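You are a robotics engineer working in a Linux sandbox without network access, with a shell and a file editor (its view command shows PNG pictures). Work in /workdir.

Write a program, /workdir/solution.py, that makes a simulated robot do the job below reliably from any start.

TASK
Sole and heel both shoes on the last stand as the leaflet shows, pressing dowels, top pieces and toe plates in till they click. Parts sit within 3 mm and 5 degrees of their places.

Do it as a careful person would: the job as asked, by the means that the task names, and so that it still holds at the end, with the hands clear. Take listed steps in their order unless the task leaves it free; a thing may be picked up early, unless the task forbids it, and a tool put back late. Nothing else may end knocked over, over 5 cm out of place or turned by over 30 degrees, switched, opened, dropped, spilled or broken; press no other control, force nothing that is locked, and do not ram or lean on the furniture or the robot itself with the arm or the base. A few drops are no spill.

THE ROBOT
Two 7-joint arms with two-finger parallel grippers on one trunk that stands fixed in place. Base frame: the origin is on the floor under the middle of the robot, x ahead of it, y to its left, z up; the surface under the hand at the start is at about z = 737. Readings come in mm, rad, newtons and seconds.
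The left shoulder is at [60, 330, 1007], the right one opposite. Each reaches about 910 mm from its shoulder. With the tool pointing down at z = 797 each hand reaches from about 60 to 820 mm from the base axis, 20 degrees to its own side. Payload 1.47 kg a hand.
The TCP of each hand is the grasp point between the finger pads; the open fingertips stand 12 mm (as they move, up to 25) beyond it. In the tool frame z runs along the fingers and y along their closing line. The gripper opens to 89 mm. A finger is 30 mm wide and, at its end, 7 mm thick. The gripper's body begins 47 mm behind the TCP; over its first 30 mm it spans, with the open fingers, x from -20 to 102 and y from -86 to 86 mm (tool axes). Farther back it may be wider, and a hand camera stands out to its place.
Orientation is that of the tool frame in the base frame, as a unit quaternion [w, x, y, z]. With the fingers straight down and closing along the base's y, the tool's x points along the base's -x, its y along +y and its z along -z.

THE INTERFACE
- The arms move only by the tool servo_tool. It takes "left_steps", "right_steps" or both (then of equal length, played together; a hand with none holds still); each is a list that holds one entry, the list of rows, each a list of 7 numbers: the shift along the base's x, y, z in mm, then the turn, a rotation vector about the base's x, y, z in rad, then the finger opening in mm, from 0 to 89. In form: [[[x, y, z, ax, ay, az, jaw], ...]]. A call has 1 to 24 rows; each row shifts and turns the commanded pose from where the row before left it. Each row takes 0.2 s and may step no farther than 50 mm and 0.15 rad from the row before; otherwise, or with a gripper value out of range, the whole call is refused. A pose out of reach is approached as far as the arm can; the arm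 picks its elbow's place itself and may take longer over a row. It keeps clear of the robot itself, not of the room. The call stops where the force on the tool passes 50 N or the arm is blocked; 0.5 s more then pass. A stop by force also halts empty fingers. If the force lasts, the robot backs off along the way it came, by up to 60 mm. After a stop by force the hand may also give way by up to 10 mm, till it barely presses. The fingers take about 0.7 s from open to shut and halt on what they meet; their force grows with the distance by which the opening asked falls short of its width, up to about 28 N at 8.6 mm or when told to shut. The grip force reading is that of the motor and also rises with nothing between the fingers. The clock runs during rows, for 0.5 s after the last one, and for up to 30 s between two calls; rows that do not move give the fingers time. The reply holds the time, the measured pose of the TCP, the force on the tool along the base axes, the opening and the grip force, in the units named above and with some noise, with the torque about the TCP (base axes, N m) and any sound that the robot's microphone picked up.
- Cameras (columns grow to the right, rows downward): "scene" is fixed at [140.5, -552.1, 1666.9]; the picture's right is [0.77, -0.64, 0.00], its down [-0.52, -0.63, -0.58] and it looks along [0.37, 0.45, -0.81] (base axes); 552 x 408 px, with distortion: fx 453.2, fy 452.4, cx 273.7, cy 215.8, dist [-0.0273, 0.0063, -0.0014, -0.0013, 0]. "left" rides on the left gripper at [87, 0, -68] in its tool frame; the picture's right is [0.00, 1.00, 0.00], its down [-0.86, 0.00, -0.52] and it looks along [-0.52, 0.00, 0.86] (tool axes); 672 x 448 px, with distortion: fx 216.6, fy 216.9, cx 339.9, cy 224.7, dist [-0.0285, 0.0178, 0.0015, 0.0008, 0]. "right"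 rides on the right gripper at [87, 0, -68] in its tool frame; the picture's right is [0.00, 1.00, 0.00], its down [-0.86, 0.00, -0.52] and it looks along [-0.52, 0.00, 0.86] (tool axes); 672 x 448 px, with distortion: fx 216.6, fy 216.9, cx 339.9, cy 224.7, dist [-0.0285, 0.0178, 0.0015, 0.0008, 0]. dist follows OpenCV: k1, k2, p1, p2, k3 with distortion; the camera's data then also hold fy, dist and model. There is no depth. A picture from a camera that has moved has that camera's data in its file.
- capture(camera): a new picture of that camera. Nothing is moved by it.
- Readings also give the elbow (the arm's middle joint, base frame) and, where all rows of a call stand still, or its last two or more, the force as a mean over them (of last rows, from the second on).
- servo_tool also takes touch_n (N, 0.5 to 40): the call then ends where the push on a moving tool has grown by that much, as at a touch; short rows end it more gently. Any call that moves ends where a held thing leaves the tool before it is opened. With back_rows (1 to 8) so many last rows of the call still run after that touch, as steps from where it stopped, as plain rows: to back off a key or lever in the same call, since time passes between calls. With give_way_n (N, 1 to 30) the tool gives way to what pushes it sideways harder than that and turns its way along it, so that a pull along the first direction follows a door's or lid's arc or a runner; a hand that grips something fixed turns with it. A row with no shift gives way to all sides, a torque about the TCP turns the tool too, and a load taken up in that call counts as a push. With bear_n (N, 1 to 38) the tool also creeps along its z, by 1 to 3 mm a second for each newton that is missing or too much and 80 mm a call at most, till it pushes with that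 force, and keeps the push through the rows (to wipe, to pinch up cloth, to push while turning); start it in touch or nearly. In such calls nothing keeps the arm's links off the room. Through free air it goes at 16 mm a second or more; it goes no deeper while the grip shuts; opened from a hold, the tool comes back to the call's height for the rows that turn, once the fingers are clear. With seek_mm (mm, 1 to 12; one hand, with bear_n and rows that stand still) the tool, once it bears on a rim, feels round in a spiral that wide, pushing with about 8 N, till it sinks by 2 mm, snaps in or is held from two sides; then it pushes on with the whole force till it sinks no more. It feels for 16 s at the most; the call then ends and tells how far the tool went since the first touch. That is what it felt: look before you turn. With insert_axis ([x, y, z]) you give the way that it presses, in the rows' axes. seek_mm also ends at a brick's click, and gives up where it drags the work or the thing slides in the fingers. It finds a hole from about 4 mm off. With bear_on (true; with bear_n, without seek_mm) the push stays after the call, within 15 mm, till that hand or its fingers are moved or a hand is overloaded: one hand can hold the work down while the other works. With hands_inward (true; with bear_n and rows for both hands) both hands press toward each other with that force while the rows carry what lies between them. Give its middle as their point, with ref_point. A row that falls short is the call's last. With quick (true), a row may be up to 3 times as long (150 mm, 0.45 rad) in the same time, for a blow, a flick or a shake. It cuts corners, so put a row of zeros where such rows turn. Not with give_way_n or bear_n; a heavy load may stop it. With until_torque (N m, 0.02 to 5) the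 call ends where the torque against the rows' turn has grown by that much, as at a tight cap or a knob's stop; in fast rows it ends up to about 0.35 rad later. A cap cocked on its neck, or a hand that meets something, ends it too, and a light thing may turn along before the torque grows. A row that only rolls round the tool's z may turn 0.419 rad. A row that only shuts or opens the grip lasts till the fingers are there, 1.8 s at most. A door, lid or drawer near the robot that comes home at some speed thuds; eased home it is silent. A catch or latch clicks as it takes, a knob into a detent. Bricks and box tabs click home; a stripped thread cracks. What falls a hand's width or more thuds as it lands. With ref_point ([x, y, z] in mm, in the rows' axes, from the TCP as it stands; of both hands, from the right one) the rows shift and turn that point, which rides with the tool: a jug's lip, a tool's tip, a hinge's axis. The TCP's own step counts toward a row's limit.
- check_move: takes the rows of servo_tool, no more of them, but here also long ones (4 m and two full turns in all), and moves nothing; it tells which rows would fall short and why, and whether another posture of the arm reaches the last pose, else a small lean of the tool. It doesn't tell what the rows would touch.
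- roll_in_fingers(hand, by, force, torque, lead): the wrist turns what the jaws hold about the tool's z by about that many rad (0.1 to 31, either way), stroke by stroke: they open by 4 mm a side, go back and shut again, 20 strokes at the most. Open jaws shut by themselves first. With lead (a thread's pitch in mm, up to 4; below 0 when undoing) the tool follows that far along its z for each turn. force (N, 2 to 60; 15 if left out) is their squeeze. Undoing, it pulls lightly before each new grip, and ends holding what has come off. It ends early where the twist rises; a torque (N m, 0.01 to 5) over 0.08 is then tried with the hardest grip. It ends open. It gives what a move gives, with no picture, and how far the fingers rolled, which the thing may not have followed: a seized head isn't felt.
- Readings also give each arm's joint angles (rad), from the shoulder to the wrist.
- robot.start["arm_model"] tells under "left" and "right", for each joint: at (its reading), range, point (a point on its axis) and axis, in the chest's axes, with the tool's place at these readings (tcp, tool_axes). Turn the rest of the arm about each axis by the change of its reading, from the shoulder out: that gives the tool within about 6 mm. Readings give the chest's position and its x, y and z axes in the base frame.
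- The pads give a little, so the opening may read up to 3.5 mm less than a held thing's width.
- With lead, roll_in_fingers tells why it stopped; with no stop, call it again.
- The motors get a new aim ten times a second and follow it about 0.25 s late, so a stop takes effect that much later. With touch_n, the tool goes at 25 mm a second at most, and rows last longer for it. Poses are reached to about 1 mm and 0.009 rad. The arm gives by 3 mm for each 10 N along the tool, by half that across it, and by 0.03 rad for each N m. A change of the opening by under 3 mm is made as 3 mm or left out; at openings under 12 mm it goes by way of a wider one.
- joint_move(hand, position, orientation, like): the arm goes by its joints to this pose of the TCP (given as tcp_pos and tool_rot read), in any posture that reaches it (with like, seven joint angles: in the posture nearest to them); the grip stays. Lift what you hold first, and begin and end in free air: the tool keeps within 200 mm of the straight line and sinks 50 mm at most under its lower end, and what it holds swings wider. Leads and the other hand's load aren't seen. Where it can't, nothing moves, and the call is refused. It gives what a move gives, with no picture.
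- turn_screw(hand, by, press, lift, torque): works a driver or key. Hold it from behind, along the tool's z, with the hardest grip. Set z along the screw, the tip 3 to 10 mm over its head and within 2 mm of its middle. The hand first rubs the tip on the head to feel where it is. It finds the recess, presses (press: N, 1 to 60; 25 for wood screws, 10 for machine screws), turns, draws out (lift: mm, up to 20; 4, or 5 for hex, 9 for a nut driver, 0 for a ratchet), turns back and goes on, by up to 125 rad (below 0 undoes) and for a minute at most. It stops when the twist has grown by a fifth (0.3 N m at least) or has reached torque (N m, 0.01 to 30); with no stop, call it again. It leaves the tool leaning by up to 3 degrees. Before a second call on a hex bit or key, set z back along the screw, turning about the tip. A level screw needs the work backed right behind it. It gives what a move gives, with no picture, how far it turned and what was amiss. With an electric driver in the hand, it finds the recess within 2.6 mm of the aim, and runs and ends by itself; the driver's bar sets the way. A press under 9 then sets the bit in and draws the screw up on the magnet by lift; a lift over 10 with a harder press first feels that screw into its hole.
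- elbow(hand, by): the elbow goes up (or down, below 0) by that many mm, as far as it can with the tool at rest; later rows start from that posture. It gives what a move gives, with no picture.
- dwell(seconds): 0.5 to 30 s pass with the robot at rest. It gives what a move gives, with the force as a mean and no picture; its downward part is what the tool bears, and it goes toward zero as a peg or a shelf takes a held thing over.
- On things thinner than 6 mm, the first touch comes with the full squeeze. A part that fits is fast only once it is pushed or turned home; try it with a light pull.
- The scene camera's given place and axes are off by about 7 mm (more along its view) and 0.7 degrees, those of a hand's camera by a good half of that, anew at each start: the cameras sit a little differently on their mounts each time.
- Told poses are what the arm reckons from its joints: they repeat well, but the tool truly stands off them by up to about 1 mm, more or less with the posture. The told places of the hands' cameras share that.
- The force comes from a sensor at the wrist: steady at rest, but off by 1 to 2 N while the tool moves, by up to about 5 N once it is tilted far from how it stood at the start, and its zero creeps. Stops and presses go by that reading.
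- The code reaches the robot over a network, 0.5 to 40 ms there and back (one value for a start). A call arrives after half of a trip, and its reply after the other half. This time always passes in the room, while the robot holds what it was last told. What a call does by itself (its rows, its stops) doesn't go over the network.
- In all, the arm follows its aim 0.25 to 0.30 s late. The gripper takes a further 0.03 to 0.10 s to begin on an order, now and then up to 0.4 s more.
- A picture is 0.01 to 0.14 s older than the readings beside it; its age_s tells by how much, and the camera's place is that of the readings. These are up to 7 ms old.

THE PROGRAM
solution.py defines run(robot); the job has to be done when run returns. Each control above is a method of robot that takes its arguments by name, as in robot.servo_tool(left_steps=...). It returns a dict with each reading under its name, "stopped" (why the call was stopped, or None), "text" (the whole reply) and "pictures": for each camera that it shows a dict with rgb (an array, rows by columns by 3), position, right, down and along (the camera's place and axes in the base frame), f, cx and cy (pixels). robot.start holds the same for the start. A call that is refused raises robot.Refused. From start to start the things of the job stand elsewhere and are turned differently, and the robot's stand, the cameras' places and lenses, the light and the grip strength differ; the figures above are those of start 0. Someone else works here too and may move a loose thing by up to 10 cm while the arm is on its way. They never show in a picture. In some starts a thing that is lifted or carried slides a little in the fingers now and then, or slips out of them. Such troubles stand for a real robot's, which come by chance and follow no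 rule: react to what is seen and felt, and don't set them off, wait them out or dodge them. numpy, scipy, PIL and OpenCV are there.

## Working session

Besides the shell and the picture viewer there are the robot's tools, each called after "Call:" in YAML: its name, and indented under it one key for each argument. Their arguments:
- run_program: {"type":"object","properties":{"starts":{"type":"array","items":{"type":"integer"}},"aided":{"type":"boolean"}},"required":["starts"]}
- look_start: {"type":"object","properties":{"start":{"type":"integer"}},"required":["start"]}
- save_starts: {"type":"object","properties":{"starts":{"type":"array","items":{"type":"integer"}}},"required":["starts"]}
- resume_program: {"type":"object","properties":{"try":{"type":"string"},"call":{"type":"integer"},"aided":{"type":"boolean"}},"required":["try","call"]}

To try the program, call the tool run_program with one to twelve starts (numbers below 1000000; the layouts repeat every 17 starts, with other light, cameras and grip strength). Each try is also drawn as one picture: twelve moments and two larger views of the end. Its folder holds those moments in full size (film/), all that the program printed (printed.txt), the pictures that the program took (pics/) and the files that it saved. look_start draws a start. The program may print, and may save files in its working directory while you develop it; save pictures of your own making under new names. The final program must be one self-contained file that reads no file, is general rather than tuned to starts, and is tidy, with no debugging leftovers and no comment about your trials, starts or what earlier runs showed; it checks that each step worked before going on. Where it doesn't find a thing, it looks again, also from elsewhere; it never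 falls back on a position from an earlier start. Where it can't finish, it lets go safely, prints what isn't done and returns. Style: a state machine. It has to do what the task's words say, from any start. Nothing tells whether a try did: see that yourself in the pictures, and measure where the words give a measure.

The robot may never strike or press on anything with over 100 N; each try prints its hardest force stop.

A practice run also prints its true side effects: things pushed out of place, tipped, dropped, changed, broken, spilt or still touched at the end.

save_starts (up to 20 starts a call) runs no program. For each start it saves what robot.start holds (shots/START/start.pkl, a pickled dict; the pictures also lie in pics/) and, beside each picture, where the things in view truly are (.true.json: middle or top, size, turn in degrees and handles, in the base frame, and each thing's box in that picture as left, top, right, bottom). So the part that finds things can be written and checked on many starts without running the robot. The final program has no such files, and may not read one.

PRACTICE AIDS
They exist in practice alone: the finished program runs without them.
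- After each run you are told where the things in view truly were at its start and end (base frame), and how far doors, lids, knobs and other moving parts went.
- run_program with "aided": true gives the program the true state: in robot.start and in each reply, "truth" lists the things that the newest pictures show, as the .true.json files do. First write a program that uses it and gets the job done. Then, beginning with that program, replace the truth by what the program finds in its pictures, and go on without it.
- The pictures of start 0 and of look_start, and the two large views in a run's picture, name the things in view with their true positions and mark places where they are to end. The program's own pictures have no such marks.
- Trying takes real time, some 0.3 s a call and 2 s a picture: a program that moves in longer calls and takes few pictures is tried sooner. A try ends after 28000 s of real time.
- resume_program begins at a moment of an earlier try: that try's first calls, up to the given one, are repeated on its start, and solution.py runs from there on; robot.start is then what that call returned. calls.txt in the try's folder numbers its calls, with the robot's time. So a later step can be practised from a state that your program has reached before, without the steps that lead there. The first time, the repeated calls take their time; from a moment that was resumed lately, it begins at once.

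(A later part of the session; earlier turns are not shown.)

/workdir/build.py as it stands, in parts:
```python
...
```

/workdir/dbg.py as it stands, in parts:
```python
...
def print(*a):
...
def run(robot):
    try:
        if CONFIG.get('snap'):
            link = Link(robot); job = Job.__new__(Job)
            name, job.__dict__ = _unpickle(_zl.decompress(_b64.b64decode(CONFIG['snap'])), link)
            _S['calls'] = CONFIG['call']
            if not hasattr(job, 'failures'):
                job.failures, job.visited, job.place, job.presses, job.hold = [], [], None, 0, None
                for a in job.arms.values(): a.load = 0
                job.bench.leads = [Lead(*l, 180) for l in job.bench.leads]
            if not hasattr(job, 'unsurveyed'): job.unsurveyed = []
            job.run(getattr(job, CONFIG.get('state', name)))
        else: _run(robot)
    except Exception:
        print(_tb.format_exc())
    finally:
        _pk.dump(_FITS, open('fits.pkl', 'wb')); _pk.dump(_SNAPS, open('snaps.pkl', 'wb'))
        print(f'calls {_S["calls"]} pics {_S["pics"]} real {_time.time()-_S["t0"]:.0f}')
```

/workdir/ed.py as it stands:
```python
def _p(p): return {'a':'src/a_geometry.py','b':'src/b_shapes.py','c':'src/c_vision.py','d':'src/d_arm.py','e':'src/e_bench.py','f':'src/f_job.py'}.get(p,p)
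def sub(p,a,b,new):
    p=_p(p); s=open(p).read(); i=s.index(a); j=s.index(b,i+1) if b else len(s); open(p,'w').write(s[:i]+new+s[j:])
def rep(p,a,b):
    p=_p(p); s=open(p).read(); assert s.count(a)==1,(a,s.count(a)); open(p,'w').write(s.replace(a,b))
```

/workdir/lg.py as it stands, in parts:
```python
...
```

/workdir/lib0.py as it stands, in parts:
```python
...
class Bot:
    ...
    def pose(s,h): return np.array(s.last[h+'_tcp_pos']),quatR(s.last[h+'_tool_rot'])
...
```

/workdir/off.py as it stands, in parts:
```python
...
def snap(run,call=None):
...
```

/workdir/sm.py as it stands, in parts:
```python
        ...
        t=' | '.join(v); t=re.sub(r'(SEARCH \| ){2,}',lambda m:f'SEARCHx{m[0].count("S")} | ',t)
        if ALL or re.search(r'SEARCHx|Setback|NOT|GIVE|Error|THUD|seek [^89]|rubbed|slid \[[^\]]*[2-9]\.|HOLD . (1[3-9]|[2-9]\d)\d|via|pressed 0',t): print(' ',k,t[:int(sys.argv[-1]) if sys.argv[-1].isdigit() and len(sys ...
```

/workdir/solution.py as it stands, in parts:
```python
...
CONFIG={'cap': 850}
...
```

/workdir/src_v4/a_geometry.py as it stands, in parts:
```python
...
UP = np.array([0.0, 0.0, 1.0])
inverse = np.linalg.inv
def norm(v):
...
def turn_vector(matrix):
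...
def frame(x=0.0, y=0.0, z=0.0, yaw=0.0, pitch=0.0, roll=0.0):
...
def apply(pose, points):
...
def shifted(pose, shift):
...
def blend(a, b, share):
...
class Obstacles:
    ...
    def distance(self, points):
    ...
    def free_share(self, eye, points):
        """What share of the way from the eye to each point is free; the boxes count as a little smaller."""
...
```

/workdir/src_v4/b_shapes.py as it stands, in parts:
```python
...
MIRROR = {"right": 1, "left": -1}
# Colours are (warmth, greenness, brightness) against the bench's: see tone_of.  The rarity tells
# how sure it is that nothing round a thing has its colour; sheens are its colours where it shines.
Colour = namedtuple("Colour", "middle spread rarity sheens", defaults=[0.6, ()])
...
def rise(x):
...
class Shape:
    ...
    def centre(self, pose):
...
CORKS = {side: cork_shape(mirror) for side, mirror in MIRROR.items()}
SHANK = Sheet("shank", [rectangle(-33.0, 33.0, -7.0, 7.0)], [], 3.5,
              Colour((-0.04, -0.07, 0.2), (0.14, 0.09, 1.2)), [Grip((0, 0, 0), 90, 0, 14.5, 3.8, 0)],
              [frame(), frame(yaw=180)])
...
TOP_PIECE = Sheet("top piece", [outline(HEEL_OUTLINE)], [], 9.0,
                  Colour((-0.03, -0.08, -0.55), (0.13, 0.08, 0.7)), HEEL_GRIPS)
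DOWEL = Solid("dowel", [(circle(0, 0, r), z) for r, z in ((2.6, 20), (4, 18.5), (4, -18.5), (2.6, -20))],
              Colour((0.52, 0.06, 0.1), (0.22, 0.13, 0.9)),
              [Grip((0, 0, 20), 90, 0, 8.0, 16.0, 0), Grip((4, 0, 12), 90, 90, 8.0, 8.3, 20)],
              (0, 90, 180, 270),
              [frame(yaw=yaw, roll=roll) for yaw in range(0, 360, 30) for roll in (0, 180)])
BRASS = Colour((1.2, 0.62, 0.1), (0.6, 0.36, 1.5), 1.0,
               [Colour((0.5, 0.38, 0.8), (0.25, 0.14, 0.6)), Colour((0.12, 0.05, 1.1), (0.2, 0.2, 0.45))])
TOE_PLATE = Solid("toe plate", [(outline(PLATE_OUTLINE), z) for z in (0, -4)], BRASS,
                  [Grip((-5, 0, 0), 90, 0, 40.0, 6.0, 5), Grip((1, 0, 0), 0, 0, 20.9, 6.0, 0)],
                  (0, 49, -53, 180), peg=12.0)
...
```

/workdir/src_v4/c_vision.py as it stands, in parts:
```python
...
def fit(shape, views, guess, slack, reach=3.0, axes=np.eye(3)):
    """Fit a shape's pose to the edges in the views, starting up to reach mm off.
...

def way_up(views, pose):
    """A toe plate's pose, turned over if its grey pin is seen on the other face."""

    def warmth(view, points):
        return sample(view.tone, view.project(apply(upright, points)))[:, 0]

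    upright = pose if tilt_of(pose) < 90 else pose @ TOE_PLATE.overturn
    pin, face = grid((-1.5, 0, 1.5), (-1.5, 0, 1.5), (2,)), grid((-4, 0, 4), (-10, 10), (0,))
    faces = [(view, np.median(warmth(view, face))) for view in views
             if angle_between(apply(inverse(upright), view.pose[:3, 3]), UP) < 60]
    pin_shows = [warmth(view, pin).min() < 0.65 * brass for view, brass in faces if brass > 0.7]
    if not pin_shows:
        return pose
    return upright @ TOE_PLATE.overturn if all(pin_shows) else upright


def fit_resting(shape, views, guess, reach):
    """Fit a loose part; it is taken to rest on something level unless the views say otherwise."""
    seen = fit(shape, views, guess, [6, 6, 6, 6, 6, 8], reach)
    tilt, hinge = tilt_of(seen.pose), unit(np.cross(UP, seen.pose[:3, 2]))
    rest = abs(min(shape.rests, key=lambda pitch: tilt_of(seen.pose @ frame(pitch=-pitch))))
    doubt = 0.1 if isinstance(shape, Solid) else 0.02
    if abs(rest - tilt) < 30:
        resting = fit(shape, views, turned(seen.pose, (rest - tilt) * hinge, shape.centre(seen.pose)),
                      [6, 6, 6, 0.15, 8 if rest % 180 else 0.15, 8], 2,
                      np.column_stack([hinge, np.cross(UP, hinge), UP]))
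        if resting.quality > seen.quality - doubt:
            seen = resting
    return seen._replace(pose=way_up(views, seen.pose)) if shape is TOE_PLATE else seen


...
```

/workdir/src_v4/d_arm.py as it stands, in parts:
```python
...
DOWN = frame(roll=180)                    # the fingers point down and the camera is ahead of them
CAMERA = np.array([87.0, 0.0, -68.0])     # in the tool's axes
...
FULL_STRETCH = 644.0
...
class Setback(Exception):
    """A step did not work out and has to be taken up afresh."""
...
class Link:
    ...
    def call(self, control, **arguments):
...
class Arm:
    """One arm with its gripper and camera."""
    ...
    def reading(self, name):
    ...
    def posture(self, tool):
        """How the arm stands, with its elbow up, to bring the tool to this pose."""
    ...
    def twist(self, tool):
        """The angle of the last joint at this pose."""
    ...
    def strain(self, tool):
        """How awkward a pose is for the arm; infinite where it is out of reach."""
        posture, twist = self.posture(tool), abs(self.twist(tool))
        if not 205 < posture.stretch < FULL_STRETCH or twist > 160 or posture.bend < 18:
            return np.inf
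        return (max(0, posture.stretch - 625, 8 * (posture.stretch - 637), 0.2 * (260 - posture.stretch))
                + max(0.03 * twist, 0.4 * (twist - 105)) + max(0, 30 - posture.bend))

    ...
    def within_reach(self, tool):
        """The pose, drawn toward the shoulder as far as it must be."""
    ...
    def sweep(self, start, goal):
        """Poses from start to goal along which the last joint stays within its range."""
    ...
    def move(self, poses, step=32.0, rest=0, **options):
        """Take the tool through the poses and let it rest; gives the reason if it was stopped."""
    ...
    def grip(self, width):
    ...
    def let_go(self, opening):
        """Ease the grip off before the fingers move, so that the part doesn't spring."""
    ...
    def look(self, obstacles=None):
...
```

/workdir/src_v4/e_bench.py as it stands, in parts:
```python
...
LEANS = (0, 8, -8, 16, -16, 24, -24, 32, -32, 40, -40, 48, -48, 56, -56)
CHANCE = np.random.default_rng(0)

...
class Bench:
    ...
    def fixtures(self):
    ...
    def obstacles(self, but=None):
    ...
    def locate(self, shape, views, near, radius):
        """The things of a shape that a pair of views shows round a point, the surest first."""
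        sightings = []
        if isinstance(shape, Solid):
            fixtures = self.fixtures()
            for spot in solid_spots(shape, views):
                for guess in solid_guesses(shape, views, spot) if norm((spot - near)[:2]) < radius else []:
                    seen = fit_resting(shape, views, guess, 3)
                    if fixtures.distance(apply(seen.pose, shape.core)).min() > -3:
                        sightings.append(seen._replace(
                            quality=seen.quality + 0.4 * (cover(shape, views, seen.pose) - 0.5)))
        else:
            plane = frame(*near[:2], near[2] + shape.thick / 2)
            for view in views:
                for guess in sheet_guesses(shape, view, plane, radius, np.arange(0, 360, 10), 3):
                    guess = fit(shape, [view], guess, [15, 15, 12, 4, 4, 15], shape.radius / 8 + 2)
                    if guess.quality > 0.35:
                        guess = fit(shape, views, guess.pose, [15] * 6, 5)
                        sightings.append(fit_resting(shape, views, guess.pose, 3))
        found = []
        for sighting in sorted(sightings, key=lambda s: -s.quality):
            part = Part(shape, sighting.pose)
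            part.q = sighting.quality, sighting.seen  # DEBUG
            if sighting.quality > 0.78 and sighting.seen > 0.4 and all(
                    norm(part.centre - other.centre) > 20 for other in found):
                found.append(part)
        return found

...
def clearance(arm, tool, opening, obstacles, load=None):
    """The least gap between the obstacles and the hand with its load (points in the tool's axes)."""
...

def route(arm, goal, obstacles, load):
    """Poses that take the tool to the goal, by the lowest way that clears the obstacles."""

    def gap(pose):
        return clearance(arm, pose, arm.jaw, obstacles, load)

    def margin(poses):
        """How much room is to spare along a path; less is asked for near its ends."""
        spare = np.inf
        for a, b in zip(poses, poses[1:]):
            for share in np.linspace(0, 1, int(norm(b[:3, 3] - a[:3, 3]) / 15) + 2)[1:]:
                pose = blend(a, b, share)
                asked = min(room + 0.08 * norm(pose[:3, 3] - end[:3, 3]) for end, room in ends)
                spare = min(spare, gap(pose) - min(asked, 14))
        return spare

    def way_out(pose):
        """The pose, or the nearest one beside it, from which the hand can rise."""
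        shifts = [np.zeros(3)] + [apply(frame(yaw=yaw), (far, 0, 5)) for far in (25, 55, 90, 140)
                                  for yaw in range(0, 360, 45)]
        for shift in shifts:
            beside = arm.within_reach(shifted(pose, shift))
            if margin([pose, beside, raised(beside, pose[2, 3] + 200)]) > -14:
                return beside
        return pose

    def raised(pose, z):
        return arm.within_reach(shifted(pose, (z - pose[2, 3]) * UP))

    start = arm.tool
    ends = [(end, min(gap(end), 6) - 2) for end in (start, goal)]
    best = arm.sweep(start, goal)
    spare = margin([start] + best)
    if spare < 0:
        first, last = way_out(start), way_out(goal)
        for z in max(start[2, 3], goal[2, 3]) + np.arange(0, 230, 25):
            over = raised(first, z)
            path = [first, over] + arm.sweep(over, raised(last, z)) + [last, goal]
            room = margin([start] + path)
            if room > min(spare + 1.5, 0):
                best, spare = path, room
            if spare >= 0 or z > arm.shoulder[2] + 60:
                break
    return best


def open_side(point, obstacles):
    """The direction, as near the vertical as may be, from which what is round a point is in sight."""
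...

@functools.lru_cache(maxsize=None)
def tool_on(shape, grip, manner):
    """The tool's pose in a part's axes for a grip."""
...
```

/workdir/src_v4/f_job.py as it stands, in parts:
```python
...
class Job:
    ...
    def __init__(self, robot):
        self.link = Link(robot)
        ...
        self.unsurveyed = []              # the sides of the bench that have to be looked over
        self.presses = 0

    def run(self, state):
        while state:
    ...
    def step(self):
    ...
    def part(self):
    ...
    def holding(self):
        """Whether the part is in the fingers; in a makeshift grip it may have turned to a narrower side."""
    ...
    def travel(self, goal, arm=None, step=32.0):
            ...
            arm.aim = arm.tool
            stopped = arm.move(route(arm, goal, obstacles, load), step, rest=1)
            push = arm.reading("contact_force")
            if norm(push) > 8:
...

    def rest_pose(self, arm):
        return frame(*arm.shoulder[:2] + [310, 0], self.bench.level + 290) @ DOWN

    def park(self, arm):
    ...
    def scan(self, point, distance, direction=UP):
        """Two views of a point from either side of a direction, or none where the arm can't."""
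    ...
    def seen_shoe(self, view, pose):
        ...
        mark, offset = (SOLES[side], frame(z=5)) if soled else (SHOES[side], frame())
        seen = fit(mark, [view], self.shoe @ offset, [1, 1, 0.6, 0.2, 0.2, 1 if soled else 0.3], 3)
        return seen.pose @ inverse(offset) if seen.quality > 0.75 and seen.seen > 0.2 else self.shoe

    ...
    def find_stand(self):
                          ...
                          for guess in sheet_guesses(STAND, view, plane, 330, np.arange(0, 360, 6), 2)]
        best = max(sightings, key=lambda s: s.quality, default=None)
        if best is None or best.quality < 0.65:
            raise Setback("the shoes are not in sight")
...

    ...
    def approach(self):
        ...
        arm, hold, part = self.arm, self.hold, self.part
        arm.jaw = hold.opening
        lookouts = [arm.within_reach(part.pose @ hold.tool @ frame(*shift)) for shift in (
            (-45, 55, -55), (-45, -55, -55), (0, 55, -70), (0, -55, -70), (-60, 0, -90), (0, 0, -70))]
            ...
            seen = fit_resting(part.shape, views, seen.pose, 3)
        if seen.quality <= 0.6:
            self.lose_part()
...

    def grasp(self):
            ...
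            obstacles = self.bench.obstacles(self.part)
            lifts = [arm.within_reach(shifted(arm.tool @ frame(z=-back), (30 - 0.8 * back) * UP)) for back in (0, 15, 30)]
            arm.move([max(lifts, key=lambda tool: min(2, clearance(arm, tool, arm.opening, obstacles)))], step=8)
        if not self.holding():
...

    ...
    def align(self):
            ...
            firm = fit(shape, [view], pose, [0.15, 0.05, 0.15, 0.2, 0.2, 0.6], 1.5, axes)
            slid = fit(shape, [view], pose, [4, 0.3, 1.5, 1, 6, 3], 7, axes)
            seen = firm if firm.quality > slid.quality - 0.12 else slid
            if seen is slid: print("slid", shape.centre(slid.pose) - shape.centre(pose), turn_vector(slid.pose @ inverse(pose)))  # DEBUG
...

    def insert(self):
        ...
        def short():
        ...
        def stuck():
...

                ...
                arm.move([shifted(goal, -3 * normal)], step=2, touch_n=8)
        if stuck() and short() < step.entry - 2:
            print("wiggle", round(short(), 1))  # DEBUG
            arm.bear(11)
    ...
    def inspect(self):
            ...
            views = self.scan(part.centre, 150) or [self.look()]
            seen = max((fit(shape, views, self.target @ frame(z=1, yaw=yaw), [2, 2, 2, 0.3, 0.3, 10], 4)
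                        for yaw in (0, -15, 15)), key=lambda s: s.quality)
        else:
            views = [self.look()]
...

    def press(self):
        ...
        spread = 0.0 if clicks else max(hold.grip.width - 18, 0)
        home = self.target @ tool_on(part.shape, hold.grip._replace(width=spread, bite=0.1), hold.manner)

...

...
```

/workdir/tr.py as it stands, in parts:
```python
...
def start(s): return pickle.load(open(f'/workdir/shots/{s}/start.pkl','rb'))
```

```bash
cd /workdir && python3 - <<'E'
from ed import *
rep('b','''               [Colour((0.5, 0.38, 0.8), (0.25, 0.14, 0.6)), Colour((0.12, 0.05, 1.1), (0.2, 0.2, 0.45))])''',
'''               [Colour((0.5, 0.38, 0.8), (0.25, 0.14, 0.6)), Colour((0.12, 0.05, 1.1), (0.2, 0.2, 0.45)),
                Colour((1.35, 0.8, -1.4), (0.6, 0.42, 0.8))])''')
rep('b','sheens are its colours where it shines.','sheens are its colours in glare and shade.')
rep('c','''    doubt = 0.1 if isinstance(shape, Solid) else 0.02
''','''    doubt = 0.02 if isinstance(shape, Sheet) else 0.2 if abs(rest - tilt) < 14 else 0.1
''')
rep('e','''                    if fixtures.distance(apply(seen.pose, shape.core)).min() > -3:
''','''                    if (fixtures.distance(apply(seen.pose, shape.core)).min() > -3
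                            and apply(seen.pose, shape.cloud)[:, 2].min() > self.level - 5):
''')
rep('d','''        if not 205 < posture.stretch < FULL_STRETCH or twist > 160 or posture.bend < 18:
''','''        across = MIRROR[self.side] * posture.wrist[1]
        if not 205 < posture.stretch < FULL_STRETCH or twist > 160 or posture.bend < 18 or across > 230:
''')
rep('f','''        return frame(*arm.shoulder[:2] + [310, 0], self.bench.level + 290) @ DOWN
''','''        return frame(*arm.shoulder[:2] + [310, -110 * MIRROR[arm.side]], self.bench.level + 290) @ DOWN
''')
rep('e','''@functools.lru_cache(maxsize=None)
def tool_on(''','''def lookout(hold, obstacles):
    """A free pose of the tool beside a hold, from which the part is in sight, if there is one."""
    arm, points = hold.arm, apply(hold.pick, hold.part.shape.inner)
    for room, shift in itertools.product((10, 4), LOOKOUTS):
        tool = arm.within_reach(hold.pick @ hold.tool @ frame(*shift))
        if (arm.strain(tool) < np.inf and clearance(arm, tool, hold.opening, obstacles) > room
                and np.mean(obstacles.free_share(apply(tool, CAMERA), points) > 0.9) > 0.7):
            return tool
    return None


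@functools.lru_cache(maxsize=None)
def tool_on(''')
rep('e','''CHANCE = ''','''LOOKOUTS = ((-45, 55, -55), (-45, -55, -55), (0, 55, -70), (0, -55, -70), (-60, 0, -90), (0, 0, -70))
CHANCE = ''')
sub('f','''        arm.jaw = hold.opening
        lookouts = ''','''        if seen.quality <= 0.6:''','''        obstacles, beside = self.bench.obstacles(part), lookout(hold, self.bench.obstacles())
        if beside is None:
            views = self.scan(part.centre, 170, open_side(part.centre, obstacles)) or [self.look()]
        else:
            arm.jaw = hold.opening
            self.travel(beside)
            views = [arm.look(obstacles)]
        seen = fit(part.shape, views, part.pose, [5, 5, 2, 1, 1, 8], 5)
        if seen.quality > 0.6:
            arm.jaw = hold.opening
            self.travel(arm.within_reach(seen.pose @ hold.tool @ frame(z=-hold.grip.bite - 14)), step=14)
            seen = fit_resting(part.shape, views + [arm.look(obstacles)], seen.pose, 3)
''')
rep('f','''            slid = fit(shape, [view], pose, [4, 0.3, 1.5, 1, 6, 3], 7, axes)
''','''            slid = surest(fit(shape, [view], shifted(pose, axes @ shift), [4, 0.3, 1.5, 1, 6, 3], 7, axes)
                          for shift in ((0, 0, 0), (0, 0, 3), (-5, 0, 2), (5, 0, 2)))
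''')
rep('f','''            seen = max((fit(shape, views, self.target @ frame(z=1, yaw=yaw), [2, 2, 2, 0.3, 0.3, 10], 4)
                        for yaw in (0, -15, 15)), key=lambda s: s.quality)
''','''            seen = surest(fit(shape, views, self.target @ frame(z=1, yaw=yaw), [2, 2, 2, 0.3, 0.3, 10], 4)
                          for yaw in (0, -15, 15))
''')
rep('f','''        best = max(sightings, key=lambda s: s.quality, default=None)
''','''        best = surest(sightings)
''')
rep('c','''def way_up(''','''def surest(sightings):
    """The first of the sightings that is about as good as the best, if there are any."""
    sightings = list(sightings)
    return next((s for s in sightings if all(s.quality > other.quality - 0.015 for other in sightings)), None)


def way_up(''')
rep('f','''        seen = fit(mark, [view], self.shoe @ offset, [1, 1, 0.6, 0.2, 0.2, 1 if soled else 0.3], 3)
''','''        seen = surest(fit(mark, [view], self.shoe @ offset @ frame(yaw=yaw), [1, 1, 0.6, 0.2, 0.2, 1 if soled else 0.3], 3)
                      for yaw in ((0, -1.5, 1.5) if soled else (0,)))
''')
rep('f','''        if stuck() and short() < step.entry - 2:
            print("wiggle"''','''        if stuck() and short() < step.entry - 2 and step.shape is TOE_PLATE:
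            goal = self.shoe @ self.place @ inverse(self.held)    # the pin draws the sole's toe along
            arm.move([shifted(goal, (short() + 1) * normal), shifted(goal, -3 * normal)], step=1, touch_n=8)
            print("drawn", round(short(), 1))  # DEBUG
        if stuck() and short() < step.entry - 2:
            print("wiggle"''')
rep('f','''hold.grip._replace(width=spread, bite=0.1), hold.manner)''','''hold.grip._replace(width=spread, bite=0.1), hold.manner._replace(roll=0))''')
rep('f','''            stopped = arm.move(route(arm, goal, obstacles, load), step, rest=1)
''','''            poses, gap = route(arm, goal, obstacles, load)
            if gap < -2: print("tight", round(gap, 1))  # DEBUG
            stopped = arm.move(poses, step, rest=1, **({"touch_n": 10} if gap < -2 else {}))
''')
E
grep -n "def route" -A52 src/e_bench.py | tail -22
```

```text
170-    best = arm.sweep(start, goal)
171-    spare = margin([start] + best)
172-    if spare < 0:
173-        first, last = way_out(start), way_out(goal)
174-        for z in max(start[2, 3], goal[2, 3]) + np.arange(0, 230, 25):
175-            over = raised(first, z)
176-            path = [first, over] + arm.sweep(over, raised(last, z)) + [last, goal]
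177-            room = margin([start] + path)
178-            if room > min(spare + 1.5, 0):
179-                best, spare = path, room
180-            if spare >= 0 or z > arm.shoulder[2] + 60:
181-                break
182-    return best
183-
184-
185-def open_side(point, obstacles):
186-    """The direction, as near the vertical as may be, from which what is round a point is in sight."""
187-    points = point + grid((-25, 0, 25), (-25, 0, 25), (14,))
188-    directions = [apply(frame(yaw=yaw, pitch=lean), UP) for lean in (0, 20, 35, 50) for yaw in range(0, 360, 45)]
189-    return min(directions, key=lambda direction: np.sum(obstacles.free_share(point + 180 * direction, points) < 1))
190-
191-
```

```bash
cd /workdir && python3 - <<'E'
from ed import *
rep('e','''                break
    return best

''','''                break
    return best, spare < -8 or gap(goal) < -2

''')
rep('e','''    """Poses that take the tool to the goal, by the lowest way that clears the obstacles."""''','''    """The lowest way to the goal that clears the obstacles, and whether it may yet touch one."""''')
rep('f','''            poses, gap = route(arm, goal, obstacles, load)
            if gap < -2: print("tight", round(gap, 1))  # DEBUG
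            stopped = arm.move(poses, step, rest=1, **({"touch_n": 10} if gap < -2 else {}))
''','''            poses, tight = route(arm, goal, obstacles, load)
            if tight: print("tight")  # DEBUG
            stopped = arm.move(poses, step, rest=1, **({"touch_n": 10} if tight else {}))
''')
E
cat > x9.py <<'E'

# induced drops: open the fingers somewhere along the carry
_rng = np.random.default_rng(CONFIG.get('seed', 0))
_dropped = set()
def drop(self, f):
    k = 20 - len(self.steps)
    if not _dropped: globals()['_rng'] = np.random.default_rng(int(abs(self.bench.stand[0, 3]) * 1000) + CONFIG.get('seed', 0))
    if k in _dropped or k not in CONFIG['drops'] or self.errand != 'insert': return f(self)
    _dropped.add(k)
    arm = self.arm
    over = shifted(self.shoe @ self.place, (self.step.entry + 16) * self.normal)
    poses, _ = route(arm, arm.within_reach(over @ inverse(self.held)), self.bench.obstacles(self.part), apply(self.held, self.part.shape.cloud[::3]))
    path = [arm.tool]
    for a, b in zip(path + poses, poses):
        n = int(max(norm(b[:3, 3] - a[:3, 3]) / 32, norm(turn_vector(b @ inverse(a))) / 7.5)) + 1
        path += [blend(a, b, (i + 1) / n) for i in range(n)]
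    i = int(_rng.integers(1, len(path))); arm.aim = arm.tool
    if i > 12: arm.move(path[1:i - 10], 33)
    leg = [arm.aim] + path[max(1, i - 10) if i > 12 else 1:i + 3]; first = len(leg) - len(path[i:i + 3])
    leg += leg[-1:] * 2
    rows = [np.r_[b[:3, 3] - a[:3, 3], np.radians(turn_vector(b @ inverse(a))), arm.jaw if j + 2 < first else self.hold.grip.width + 6].tolist() for j, (a, b) in enumerate(zip(leg, leg[1:]))]
    arm.link.call('servo_tool', **{arm.side + '_steps': [rows]}); arm.aim = arm.tool; arm.jaw = self.hold.grip.width + 6
    print('DROP', apply(inverse(self.bench.stand), self.part.shape.centre(path[i] @ self.held)).round())
    raise Setback('dropped')
def skip_on(self, f):
    print('GIVE UP')
    if self.step.shape in (SHANK, DOWEL, TOP_PIECE, TOE_PLATE) or self.step.shape in CORKS.values():
        if self.holding():
            self.arm.aim = self.arm.tool; self.arm.move([shifted(self.arm.tool, 40 * UP)]); self.travel(self.rest_pose(self.arm)); self.let_go()
        self.held = None; self.steps.pop(0); self.hold, self.failures, self.visited = None, [], []
        return self.find if self.steps else self.finish
    return f(self)
E
sed -i 's/|via|pressed 0/|via|tight|pressed 0/' sm.py
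python3 build.py "dict(stop=2, drops=range(20), hook=dict(carry='drop',give_up='skip_on'))" x9.py
```

```text
2032 lines
```

Call:
run_program:
  starts: [2]

```text
start 2: the program ran to its end; ended at 296 s after 143 calls; force stops 6, the hardest at 92 N; side effects: none; picture: runs/035_start2/film.png
truly, at the start (base frame, mm): steel shank middle [447.0, -523.0, 763.0], turned 8.0 degrees; cork filler middle [505.0, -451.0, 763.0], turned 8.0 degrees; leather sole middle [477.0, -266.0, 771.0], turned 8.0 degrees; dark heel lift middle [390.0, -379.0, 764.0], turned 8.0 degrees; pale heel lift middle [588.0, -351.0, 764.0], turned 8.0 degrees; dark heel lift middle [489.0, -365.0, 764.0], turned 8.0 degrees; steel shank middle [416.0, 408.0, 763.0], turned 10.0 degrees; cork filler middle [493.0, 358.0, 763.0], turned 10.0 degrees; leather sole middle [524.0, 174.0, 771.0], turned 10.0 degrees; dark heel lift middle [406.0, 254.0, 764.0], turned 10.0 degrees; pale heel lift middle [603.0, 289.0, 764.0], turned 10.0 degrees; dark heel lift middle [505.0, 272.0, 764.0], turned 10.0 degrees; heel dowel middle [538.0, -508.0, 772.0], turned 8.0 degrees; heel dowel middle [583.0, -502.0, 772.0], turned 8.0 degrees; rubber top piece middle [403.0, -466.0, 765.0], turned 8.0 degrees; toe plate middle [633.0, -524.0, 748.0], turned -65.0 degrees
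truly, at the end (base frame, mm): steel shank middle [355.0, 402.0, 759.0], turned 96.0 degrees; cork filler middle [505.0, -451.0, 763.0], turned 8.0 degrees; leather sole middle [477.0, -266.0, 771.0], turned 8.0 degrees; dark heel lift middle [390.0, -379.0, 764.0], turned 8.0 degrees; pale heel lift middle [588.0, -351.0, 764.0], turned 8.0 degrees; dark heel lift middle [489.0, -365.0, 764.0], turned 8.0 degrees; leather sole middle [524.0, 174.0, 771.0], turned 10.0 degrees; pale heel lift middle [603.0, 289.0, 764.0], turned 10.0 degrees; heel dowel middle [538.0, -508.0, 772.0], turned 8.0 degrees; rubber top piece middle [403.0, -466.0, 765.0], turned 8.0 degrees; toe plate middle [633.0, -524.0, 748.0], turned -65.0 degrees; parts board middle [492.0, -373.0, 759.0], turned -82.0 degrees; wax tin middle [382.0, -662.0, 756.0], turned -88.0 degrees; parts board middle [505.0, 280.0, 759.0], turned -80.0 degrees; cream jar middle [424.0, -741.0, 767.0], turned -88.0 degrees; dauber middle [376.0, -797.0, 782.0], turned -88.0 degrees
```

```bash
cd /workdir && ./sm.py 035 -a
```

```text
# 035_start2 L2 calls 143 pics 30 real 310 steps 2
  0 shank R #0: | THUD | DROP [51. -345. 24.] | Setback: dropped | SEARCH | HOLD l 99 14 (0, 0, 0, 0) | sh 3.6 | seen 0.96 [-0.9 -0.2 -0.3] [0. 0.0 -0.9] | before -0.1
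  1 shank L #89: | HOLD r 162 14 (0, 0, 16, 0) | THUD | DROP [79. 2. 24.] | Setback: dropped | SEARCHx2 | HOLD l 206 67 (0, 0, 0, 0) via set down | Setback: the force on the tool passed its limit at 73 N (the readings  | Setback: the force on the tool passed its limit at 92 N (the readings  | tight | Setback: the force on the tool changed by as much as was asked; the co | tight | Setback: the force on the tool changed by
  2 cork filler L #143:
```

```bash
cd /workdir && ./lg.py 035/2 '== find \[1\]' 'zzz' 200 | grep -v "^== \(find\|recover\|start\)" | cut -c1-175 | head -75
```

```text
== plan [1] shank left call 89 real 134
#90 t176 l 16 [-59.79 290.03 64.07] j0 -> [422.9 186.8 975.6] F [-0.6 0.4 -0.2] o 0.0 g 23.3 E3/15/359
#91 t180 l 15 [-52.31 253.77 56.06] j0 -> [370.5 439.2 1031.7] F [-0.3 0.1 -0.3] o 0.0 g 22.4 E-10/47/370
== approach [1] shank left call 91 real 148
plan right cost 162 w14.5 (False 0 16 0) pick [453.95 -412.04 779.58] yaw 4.2 tilt 164.0 put [474.74 15.95 900.38] yaw 1.7 tilt 175.5
>>> HOLD r 162 14 (0 0 16 0)
#92 t182 r 11 [60.08 -29.57 -187.15] j28 -> [429.6 -469.7 844.6] F [1.2 0.5 -0.8] o 28.1 g 0.1 E-1/3/396
fit shank v[23] q0.94 s1.00 [457.23 -411.59 754.55] yaw 4.1 tilt 0.2 d [0.03 0.2 -0.39] [-0.2 0.14 -0.11]
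#94 t184 r 7 [29.38 58.36 -48.31] j28 -> [459.3 -411.0 796.0] F [1.2 0.5 -0.9] o 28.1 g 0.0 E-3/12/404
fit shank v[23 24] q0.95 s1.00 [457.23 -411.84 754.69] yaw 4.3 tilt 0.6 d [-0.01 -0.25 0.14] [-0.1 0.44 0.15]
fit shank v[23 24] q0.93 s1.00 [457.04 -411.86 754.86] yaw 4.1 tilt 0.0 d [-0.17 -0.01 0.17] [-0. 0.03 -0.11]
== grasp [1] shank left call 95 real 152
#96 t186 r 6 [-5.36 -0.96 -16.62] j28 T5 -> [454.2 -412.4 779.9] F [1.2 0.2 -0.5] o 28.1 g 0.1 E-3/13/397
#97 t187 r 3 [-0.23 0.18 -0.24] j28 T5 -> [453.6 -411.9 780.1] F [1.4 0.4 -0.8] o 28.1 g 0.0 E-3/12/396
#98 t189 r 3 [0.13 -0.12 -0.36] j28 T5 -> [453.7 -411.9 780.1] F [-0.1 -0.5 1.6] o 27.6 g 0.0 E-3/12/395
#99 t190 r 3 [0.07 -0.12 -0.36] j28 T5 -> [453.9 -412.1 779.9] F [0.0 0.7 2.0] o 28.1 g 0.0 E-3/12/397
#100 t192 r 5 [0. 0. 0.] j2 -> [454.6 -412.1 780.2] F [1.2 0.2 1.9] o 14.4 g 27.9 E-3/12/397
#101 t193 r 4 [0.79 -0.01 30.71] j2 -> [454.5 -411.9 809.8] F [1.4 0.0 -1.2] o 14.4 g 28.0 E-2/10/401
== carry [1] shank left call 101 real 200
#102 t196 r 13 [6.11 155.47 107.15] j2 -> [460.8 -256.9 916.6] F [0.9 0.5 -0.6] o 14.4 g 28.0 E-0/1/418
#103 t200 r 15 [9.93 252.64 0.] j20 -> [471.8 -4.5 916.8] F [0.5 0.6 -0.4] o 20.4 g 0.1 E-11/39/494 {'heard': 'thud'}
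>>> DROP [79. 2. 24.]
>>> Setback: dropped
#104 t201 r 2 [0. 0. 0.] j28 -> [471.8 -4.5 916.8] F [0.8 0.6 -0.4] o 27.6 g 0.1 E-11/39/494
#105 t202 r 3 [0. 0. 19.8] j28 -> [471.2 -4.4 936.8] F [0.7 0.4 -0.3] o 27.6 g 0.0 E-10/36/500
== search [1] shank left call 105 real 210
#106 t204 r 5 [-30. -12.13 22.15] j89 -> [441.7 -16.7 958.8] F [-1.0 -0.5 0.6] o 88.8 g 0.1 E5/21/378
#108 t206 r 8 [-14.23 -1.22 -8.7] j89 -> [427.1 -17.5 950.1] F [-1.5 0.8 1.3] o 88.8 g 0.0 E7/35/350
locate shank v[25 26] 0.5s [485.23 -104.55 872.7] yaw 1.1 tilt 12.0
locate dowel v[25 26] 0.3s
== search [1] shank left call 109 real 215
#110 t211 r 13 [-18.17 -3.35 -31.15] j89 -> [409.6 -22.1 918.8] F [-1.0 -0.7 0.4] o 88.8 g 0.1 E5/23/344
#112 t214 r 13 [28.68 -29.34 -0.28] j89 -> [438.6 -52.0 919.2] F [-1.3 -0.7 0.7] o 88.8 g 0.1 E3/12/346
#113 t217 r 12 [24.27 -24.83 -0.24] j89 -> [462.9 -77.0 919.2] F [-1.2 -0.6 0.6] o 88.8 g 0.1 E1/7/350
locate shank v[27 28] 0.3s [615.37 -38.41 744.22] yaw 158.8 tilt 0.0
locate dowel v[27 28] 0.7s
== plan [1] shank left call 114 real 224
#115 t242 r 11 [-51.04 -199.71 62.11] j89 -> [411.7 -277.4 980.3] F [-0.4 0.1 0.2] o 88.8 g 0.0 E3/16/326
#116 t245 r 10 [-41.76 -163.39 50.82] j89 -> [370.4 -441.2 1030.9] F [0.2 0.6 0.0] o 88.8 g 0.1 E1/5/371
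== approach [1] shank left call 116 real 260
plan left cost 206 w66.91168408443116 (False 0 0 0) pick [618.01 -34.12 763.11] yaw -121.1 tilt 128.7 put [551.52 16.24 904.02] yaw 21.8 tilt 128.7
>>> HOLD l 206 67 (0 0 0 0) via set down
#117 t249 l 12 [110.41 -153.73 0.] j80 -> [481.3 285.3 1031.6] F [0.2 0.0 0.7] o 80.0 g 0.0 E-1/2/480
#118 t252 l 12 [132.49 -184.48 0.] j80 -> [613.3 100.7 1031.7] F [-0.1 -0.5 0.8] o 80.0 g 0.1 E3/4/619
#119 t255 l 12 [37.9 -94.3 -225.01] j80 -> [652.1 5.5 807.3] F [0.0 -0.8 1.3] o 80.0 g 0.2 E-1/1/640
fit shank v[29] q0.96 s1.00 [613.51 -39.41 745.21] yaw 157.7 tilt 0.3 d [-1.86 -1. 0.99] [0.29 0.1 -1.08]
#121 t258 l 11 [-27.46 -27.66 -30.61] j80 -> [624.2 -22.2 777.2] F [0.0 -0.4 0.7] o 80.0 g 0.1 E0/1/627
fit shank v[29 30] q0.98 s1.00 [613.55 -38.77 745.88] yaw 157.7 tilt 4.0 d [0.08 0.75 0.67] [3.48 -1.35 -0.01]
fit shank v[29 30] q0.98 s1.00 [613.57 -38.67 746.17] yaw 157.8 tilt 0.0 d [-0.02 -0.01 0.28] [0. 0. 0.07]
== grasp [1] shank left call 122 real 270
#123 t260 l 6 [-8.09 -12.25 -11.94] j80 T5 -> [616.3 -34.3 765.4] F [0.0 -0.2 2.2] o 80.0 g 0.3 E0/1/624
#124 t262 l 5 [0. 0. 0.] j0 -> [617.4 -34.1 767.5] F [1.2 0.0 6.2] o 68.0 g 27.7 E-0/1/623
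#125 t263 l 5 [13.52 20.17 27.22] j0 -> [629.3 -13.9 791.9] F [0.0 -0.6 0.8] o 68.0 g 27.8 E0/1/627
== carry [1] shank left call 125 real 275
== set_down [1] shank left call 125 real 275
#126 t266 l 13 [-12.17 4.71 142.46] j0 -> [620.1 -5.7 805.0] F [1.6 -0.9 -4.6] o 68.0 g 27.6 E-2/2/638 STOP6 the force on the tool passed its limit a
>>> Setback: STOP6 the force on the tool passed its limit at 73 N (the readings are from after the stop); the commanded pose is now the measured one
== carry [1] shank left call 126 real 278
== set_down [1] shank left call 126 real 278
#127 t267 l 13 [-11.25 3.75 129.36] j0 -> [614.8 -2.4 805.2] F [-1.2 2.1 -1.8] o 67.7 g 27.8 E-2/3/644 STOP4 the force on the tool passed its limit a
>>> Setback: STOP4 the force on the tool passed its limit at 92 N (the readings are from after the stop); the commanded pose is now the measured one
== carry [1] shank left call 127 real 279
== set_down [1] shank left call 127 real 279
>>> tight
#128 t268 l 3 [1.58 -31.95 -9.8] j0 T10 -> [617.7 -4.4 805.2] F [-0.2 -1.2 -2.7] o 67.7 g 27.9 E-3/3/642 TOUCH1
>>> Setback: TOUCH1 as was asked; the commanded pose now lies on the row's line as far along as the tool got
== carry [1] shank left call 128 real 281
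== set_down [1] shank left call 128 real 281
>>> tight
#129 t270 l 3 [-1.32 -29.95 -9.8] j0 T10 -> [617.4 -13.8 799.6] F [4.4 -0.8 -5.0] o 67.7 g 27.4 E-3/4/633 TOUCH2
>>> Setback: TOUCH2 as was asked; the commanded pose now lies on the row's line as far along as the tool got
== carry [1] shank left call 129 real 283
== set_down [1] shank left call 129 real 283
>>> tight
#130 t271 l 2 [-1.02 -20.55 -4.2] j0 T10 -> [619.0 -15.2 799.2] F [0.8 0.5 -1.3] o 67.7 g 27.8 E-3/4/631 TOUCH1
```

View /workdir/runs/035_start2/film.png

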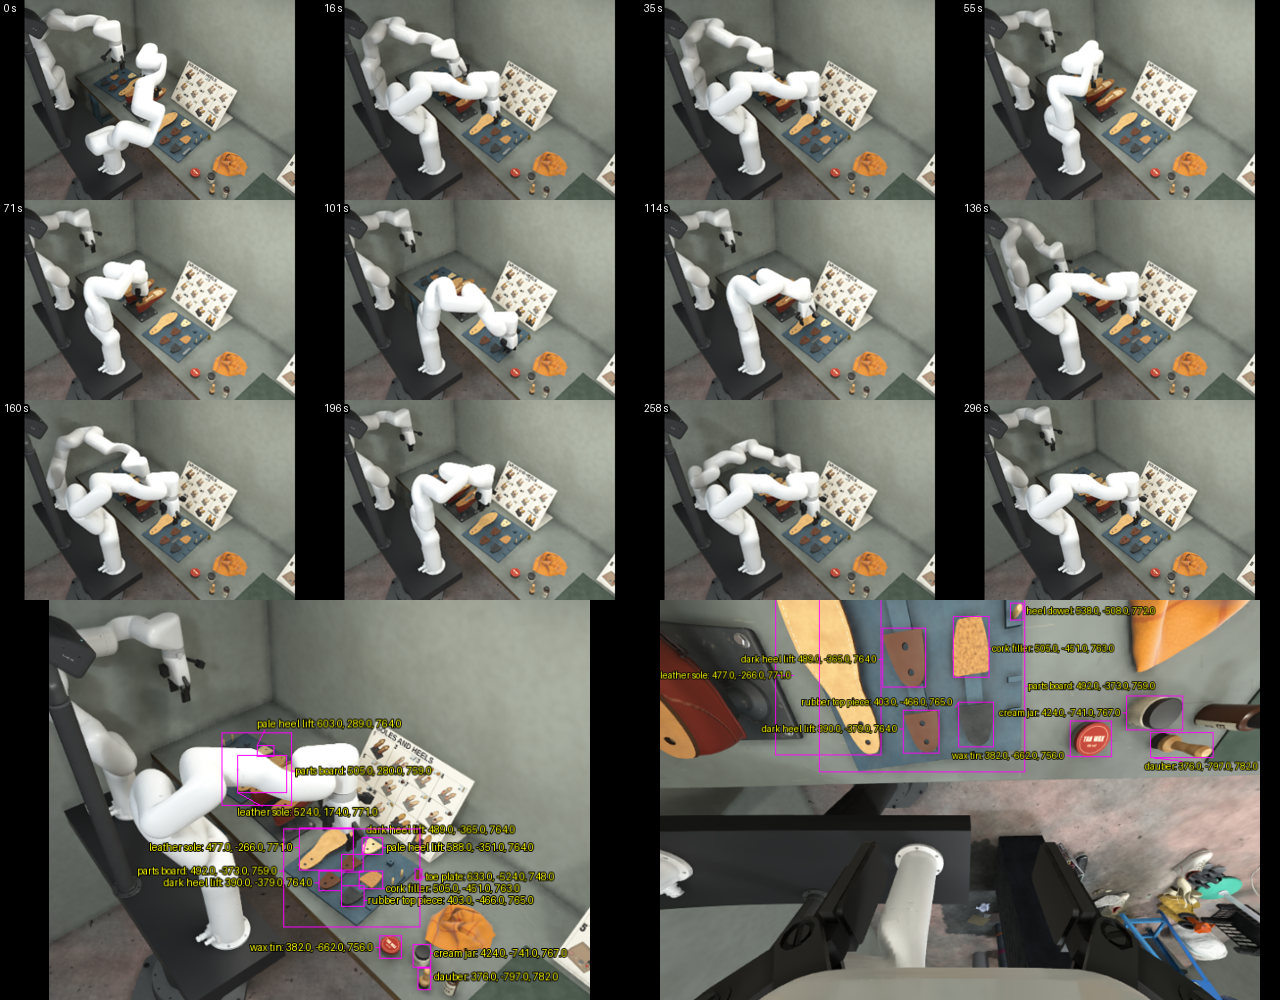

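```bash
cd /workdir && python3 - <<'E'
from ed import *
sub('e','def route(arm, goal, obstacles, load):','def open_side(','''def route(arm, goal, obstacles, load):
    """The lowest way to the goal that clears the obstacles, and whether it is a tight one."""

    def gaps(poses):
        """The positions along a path, and the room that the hand has at each."""
        path = [blend(a, b, share) for a, b in zip(poses, poses[1:])
                for share in np.linspace(0, 1, int(norm(b[:3, 3] - a[:3, 3]) / 15) + 2)[1:]]
        return np.array(path)[:, :3, 3], np.array([clearance(arm, pose, arm.jaw, obstacles, load) for pose in path])

    def margin(poses, wanted=14):
        """How much room is to spare along a path; less is wanted near its ends."""
        positions, room = gaps(poses)
        near_ends = np.min(end_room.clip(max=6) - 2 + 0.08 * norm(positions[:, None] - ends), 1)
        return np.min(room - near_ends.clip(max=wanted))

    def way_out(pose):
        """The pose, or the nearest one beside or behind it, from which the hand can rise."""
        ways = [-pose[:3, 2]] + [apply(frame(yaw=yaw), (1, 0, 0.05)) for yaw in range(0, 360, 45)]
        choices = []
        for shift in [0] + [far * way for far in (25, 55, 90, 140) for way in ways]:
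            beside = arm.within_reach(shifted(pose, shift)) if choices else pose
            choices.append((margin([pose, beside, raised(beside, pose[2, 3] + 200)], 5), beside))
            if choices[-1][0] >= 0:
                break
        return max(choices, key=lambda choice: choice[0])[1]

    def raised(pose, z):
        return arm.within_reach(shifted(pose, max(z - pose[2, 3], 0) * UP))

    first, last = start, _ = arm.tool, goal
    ends, end_room = (values[[0, -1]] for values in gaps([start, start, goal]))
    best = arm.sweep(start, goal)
    spare = margin([start] + best)
    if spare < 0:
        first, last = way_out(start), way_out(goal)
        for z in max(start[2, 3], goal[2, 3]) + np.arange(0, 230, 25):
            over = raised(first, z)
            path = [first, over] + arm.sweep(over, raised(last, z)) + [last, goal]
            room = margin([start] + path)
            if room > min(spare + 1.5, 0):
                best, spare = path, room
            if spare >= 0 or z > arm.shoulder[2] + 60:
                break
    return best, first is not start or last is not goal or gaps([start] + best)[1].min() < 4


''')
E
cat > t48.py <<'E'
from off import *
job=snap('035/2',126); arm=job.arm
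import types
tool=shifted(job.hold.pick@job.hold.tool,0); tool[:3,3]=[629.3,-13.9,791.9]
Arm.tool=property(lambda s:tool)
arm.reading=lambda n: np.r_[np.zeros(6),np.radians(MIRROR[arm.side]*arm.twist(tool))]
ob=job.bench.obstacles(job.part); load=apply(job.held,job.part.shape.cloud[::3])
goal=arm.within_reach(shifted(job.hold.put@inverse(job.held),30*UP))
for jaw in (0,68):
    arm.jaw=jaw
    t=time.time(); P,tight=route(arm,goal,ob,load); print(jaw,tight,time.time()-t)
    for p in [tool]+P: print(ps(p),round(clearance(arm,p,68,ob,load),1))
    for z in (805,): t2=tool.copy(); t2[:3,3]=[620.1,-5.7,z]; print(clearance(arm,t2,jaw,ob,load))
E
python3 t48.py
```

```text
>>> 0 True 0.5041460990905762
>>> [629.3 -13.9 791.9] yaw -122.1 tilt 128.7 -5.8
>>> [658.74  64.88 796.4 ] yaw -122.1 tilt 128.7 11.8
>>> [653.98  66.99 934.36] yaw -122.1 tilt 128.7 38.3
>>> [647.57  63.82 934.36] yaw -97.2 tilt 134.0 36.3
>>> [641.15  60.64 934.36] yaw -79.9 tilt 139.1 34.1
>>> [634.74  57.47 934.36] yaw -65.9 tilt 143.9 31.9
>>> [628.33  54.3  934.36] yaw -53.3 tilt 148.5 29.9
>>> [621.92  51.12 934.36] yaw -41.6 tilt 152.5 28.2
>>> [615.51  47.95 934.36] yaw -30.8 tilt 155.8 27.3
>>> [609.1   44.78 934.36] yaw -21.2 tilt 158.0 26.5
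>>> [602.69  41.61 934.36] yaw -13.6 tilt 158.8 26.0
>>> [596.28  38.43 934.36] yaw -8.4 tilt 158.0 26.3
>>> [589.86  35.26 934.36] yaw -6.2 tilt 155.8 26.9
>>> [583.45  32.09 934.36] yaw -6.0 tilt 152.5 25.3
>>> [577.04  28.91 934.36] yaw -5.9 tilt 148.4 23.8
>>> [570.63  25.74 934.36] yaw -3.8 tilt 143.9 23.3
>>> [564.22  22.57 934.36] yaw 1.3 tilt 139.0 24.1
>>> [557.81  19.39 934.36] yaw 9.7 tilt 133.9 26.3
>>> [551.4   16.22 934.36] yaw 21.9 tilt 128.7 29.6
>>> [551.4   16.22 934.36] yaw 21.9 tilt 128.7 29.6
>>> [551.4   16.22 934.36] yaw 21.9 tilt 128.7 29.6
>>> -14.499890799221703
>>> 68 True 0.5334229469299316
>>> [629.3 -13.9 791.9] yaw -122.1 tilt 128.7 -5.8
>>> [658.74  64.88 796.4 ] yaw -122.1 tilt 128.7 11.8
>>> [653.98  66.99 934.36] yaw -122.1 tilt 128.7 38.3
>>> [647.57  63.82 934.36] yaw -97.2 tilt 134.0 36.3
>>> [641.15  60.64 934.36] yaw -79.9 tilt 139.1 34.1
>>> [634.74  57.47 934.36] yaw -65.9 tilt 143.9 31.9
>>> [628.33  54.3  934.36] yaw -53.3 tilt 148.5 29.9
>>> [621.92  51.12 934.36] yaw -41.6 tilt 152.5 28.2
>>> [615.51  47.95 934.36] yaw -30.8 tilt 155.8 27.3
>>> [609.1   44.78 934.36] yaw -21.2 tilt 158.0 26.5
>>> [602.69  41.61 934.36] yaw -13.6 tilt 158.8 26.0
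>>> [596.28  38.43 934.36] yaw -8.4 tilt 158.0 26.3
>>> [589.86  35.26 934.36] yaw -6.2 tilt 155.8 26.9
>>> [583.45  32.09 934.36] yaw -6.0 tilt 152.5 25.3
>>> [577.04  28.91 934.36] yaw -5.9 tilt 148.4 23.8
>>> [570.63  25.74 934.36] yaw -3.8 tilt 143.9 23.3
>>> [564.22  22.57 934.36] yaw 1.3 tilt 139.0 24.1
>>> [557.81  19.39 934.36] yaw 9.7 tilt 133.9 26.3
>>> [551.4   16.22 934.36] yaw 21.9 tilt 128.7 29.6
>>> [551.4   16.22 934.36] yaw 21.9 tilt 128.7 29.6
>>> [551.4   16.22 934.36] yaw 21.9 tilt 128.7 29.6
>>> -14.499890799221703
```

```bash
cd /workdir && python3 - <<'E'
from ed import *
rep('e','''np.array([clearance(arm, pose, arm.jaw, obstacles, load) for pose in path])''','''np.array([clearance(arm, pose, opening, obstacles, load) for pose in path])''')
rep('e','''    first, last = start, _ = arm.tool, goal
''','''    start, opening = arm.tool, arm.jaw if load is None else arm.opening
    first, last = start, goal
''')
rep('f','''            stopped = arm.move(poses, step, rest=1, **({"touch_n": 10} if tight else {}))
            push = arm.reading("contact_force")
''','''            stopped = arm.move(poses, step, rest=1, **({"touch_n": 10} if tight or self.wary else {}))
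            push = arm.reading("contact_force")
            self.wary = bool(stopped) or norm(push) > 8
''')
rep('f','''        self.presses = 0

    def run''','''        self.wary = False                 # whether the last way was barred
        self.presses = 0

    def run''')
rep('f','''            lifts = [arm.within_reach(shifted(arm.tool @ frame(z=-back), (30 - 0.8 * back) * UP)) for back in (0, 15, 30)]
''','''            lifts = [arm.within_reach(shifted(arm.tool @ frame(z=-back), up * UP))
                     for back, up in ((0, 30), (15, 18), (30, 6), (0, 8))]
''')
rep('dbg.py','''            if not hasattr(job, 'unsurveyed'): job.unsurveyed = []
''','''            if not hasattr(job, 'unsurveyed'): job.unsurveyed = []
            if not hasattr(job, 'wary'): job.wary = False
''')
E
python3 build.py "dict(stop=8, drops=range(20), hook=dict(carry='drop',give_up='skip_on'))" x9.py
```

```text
2037 lines
```

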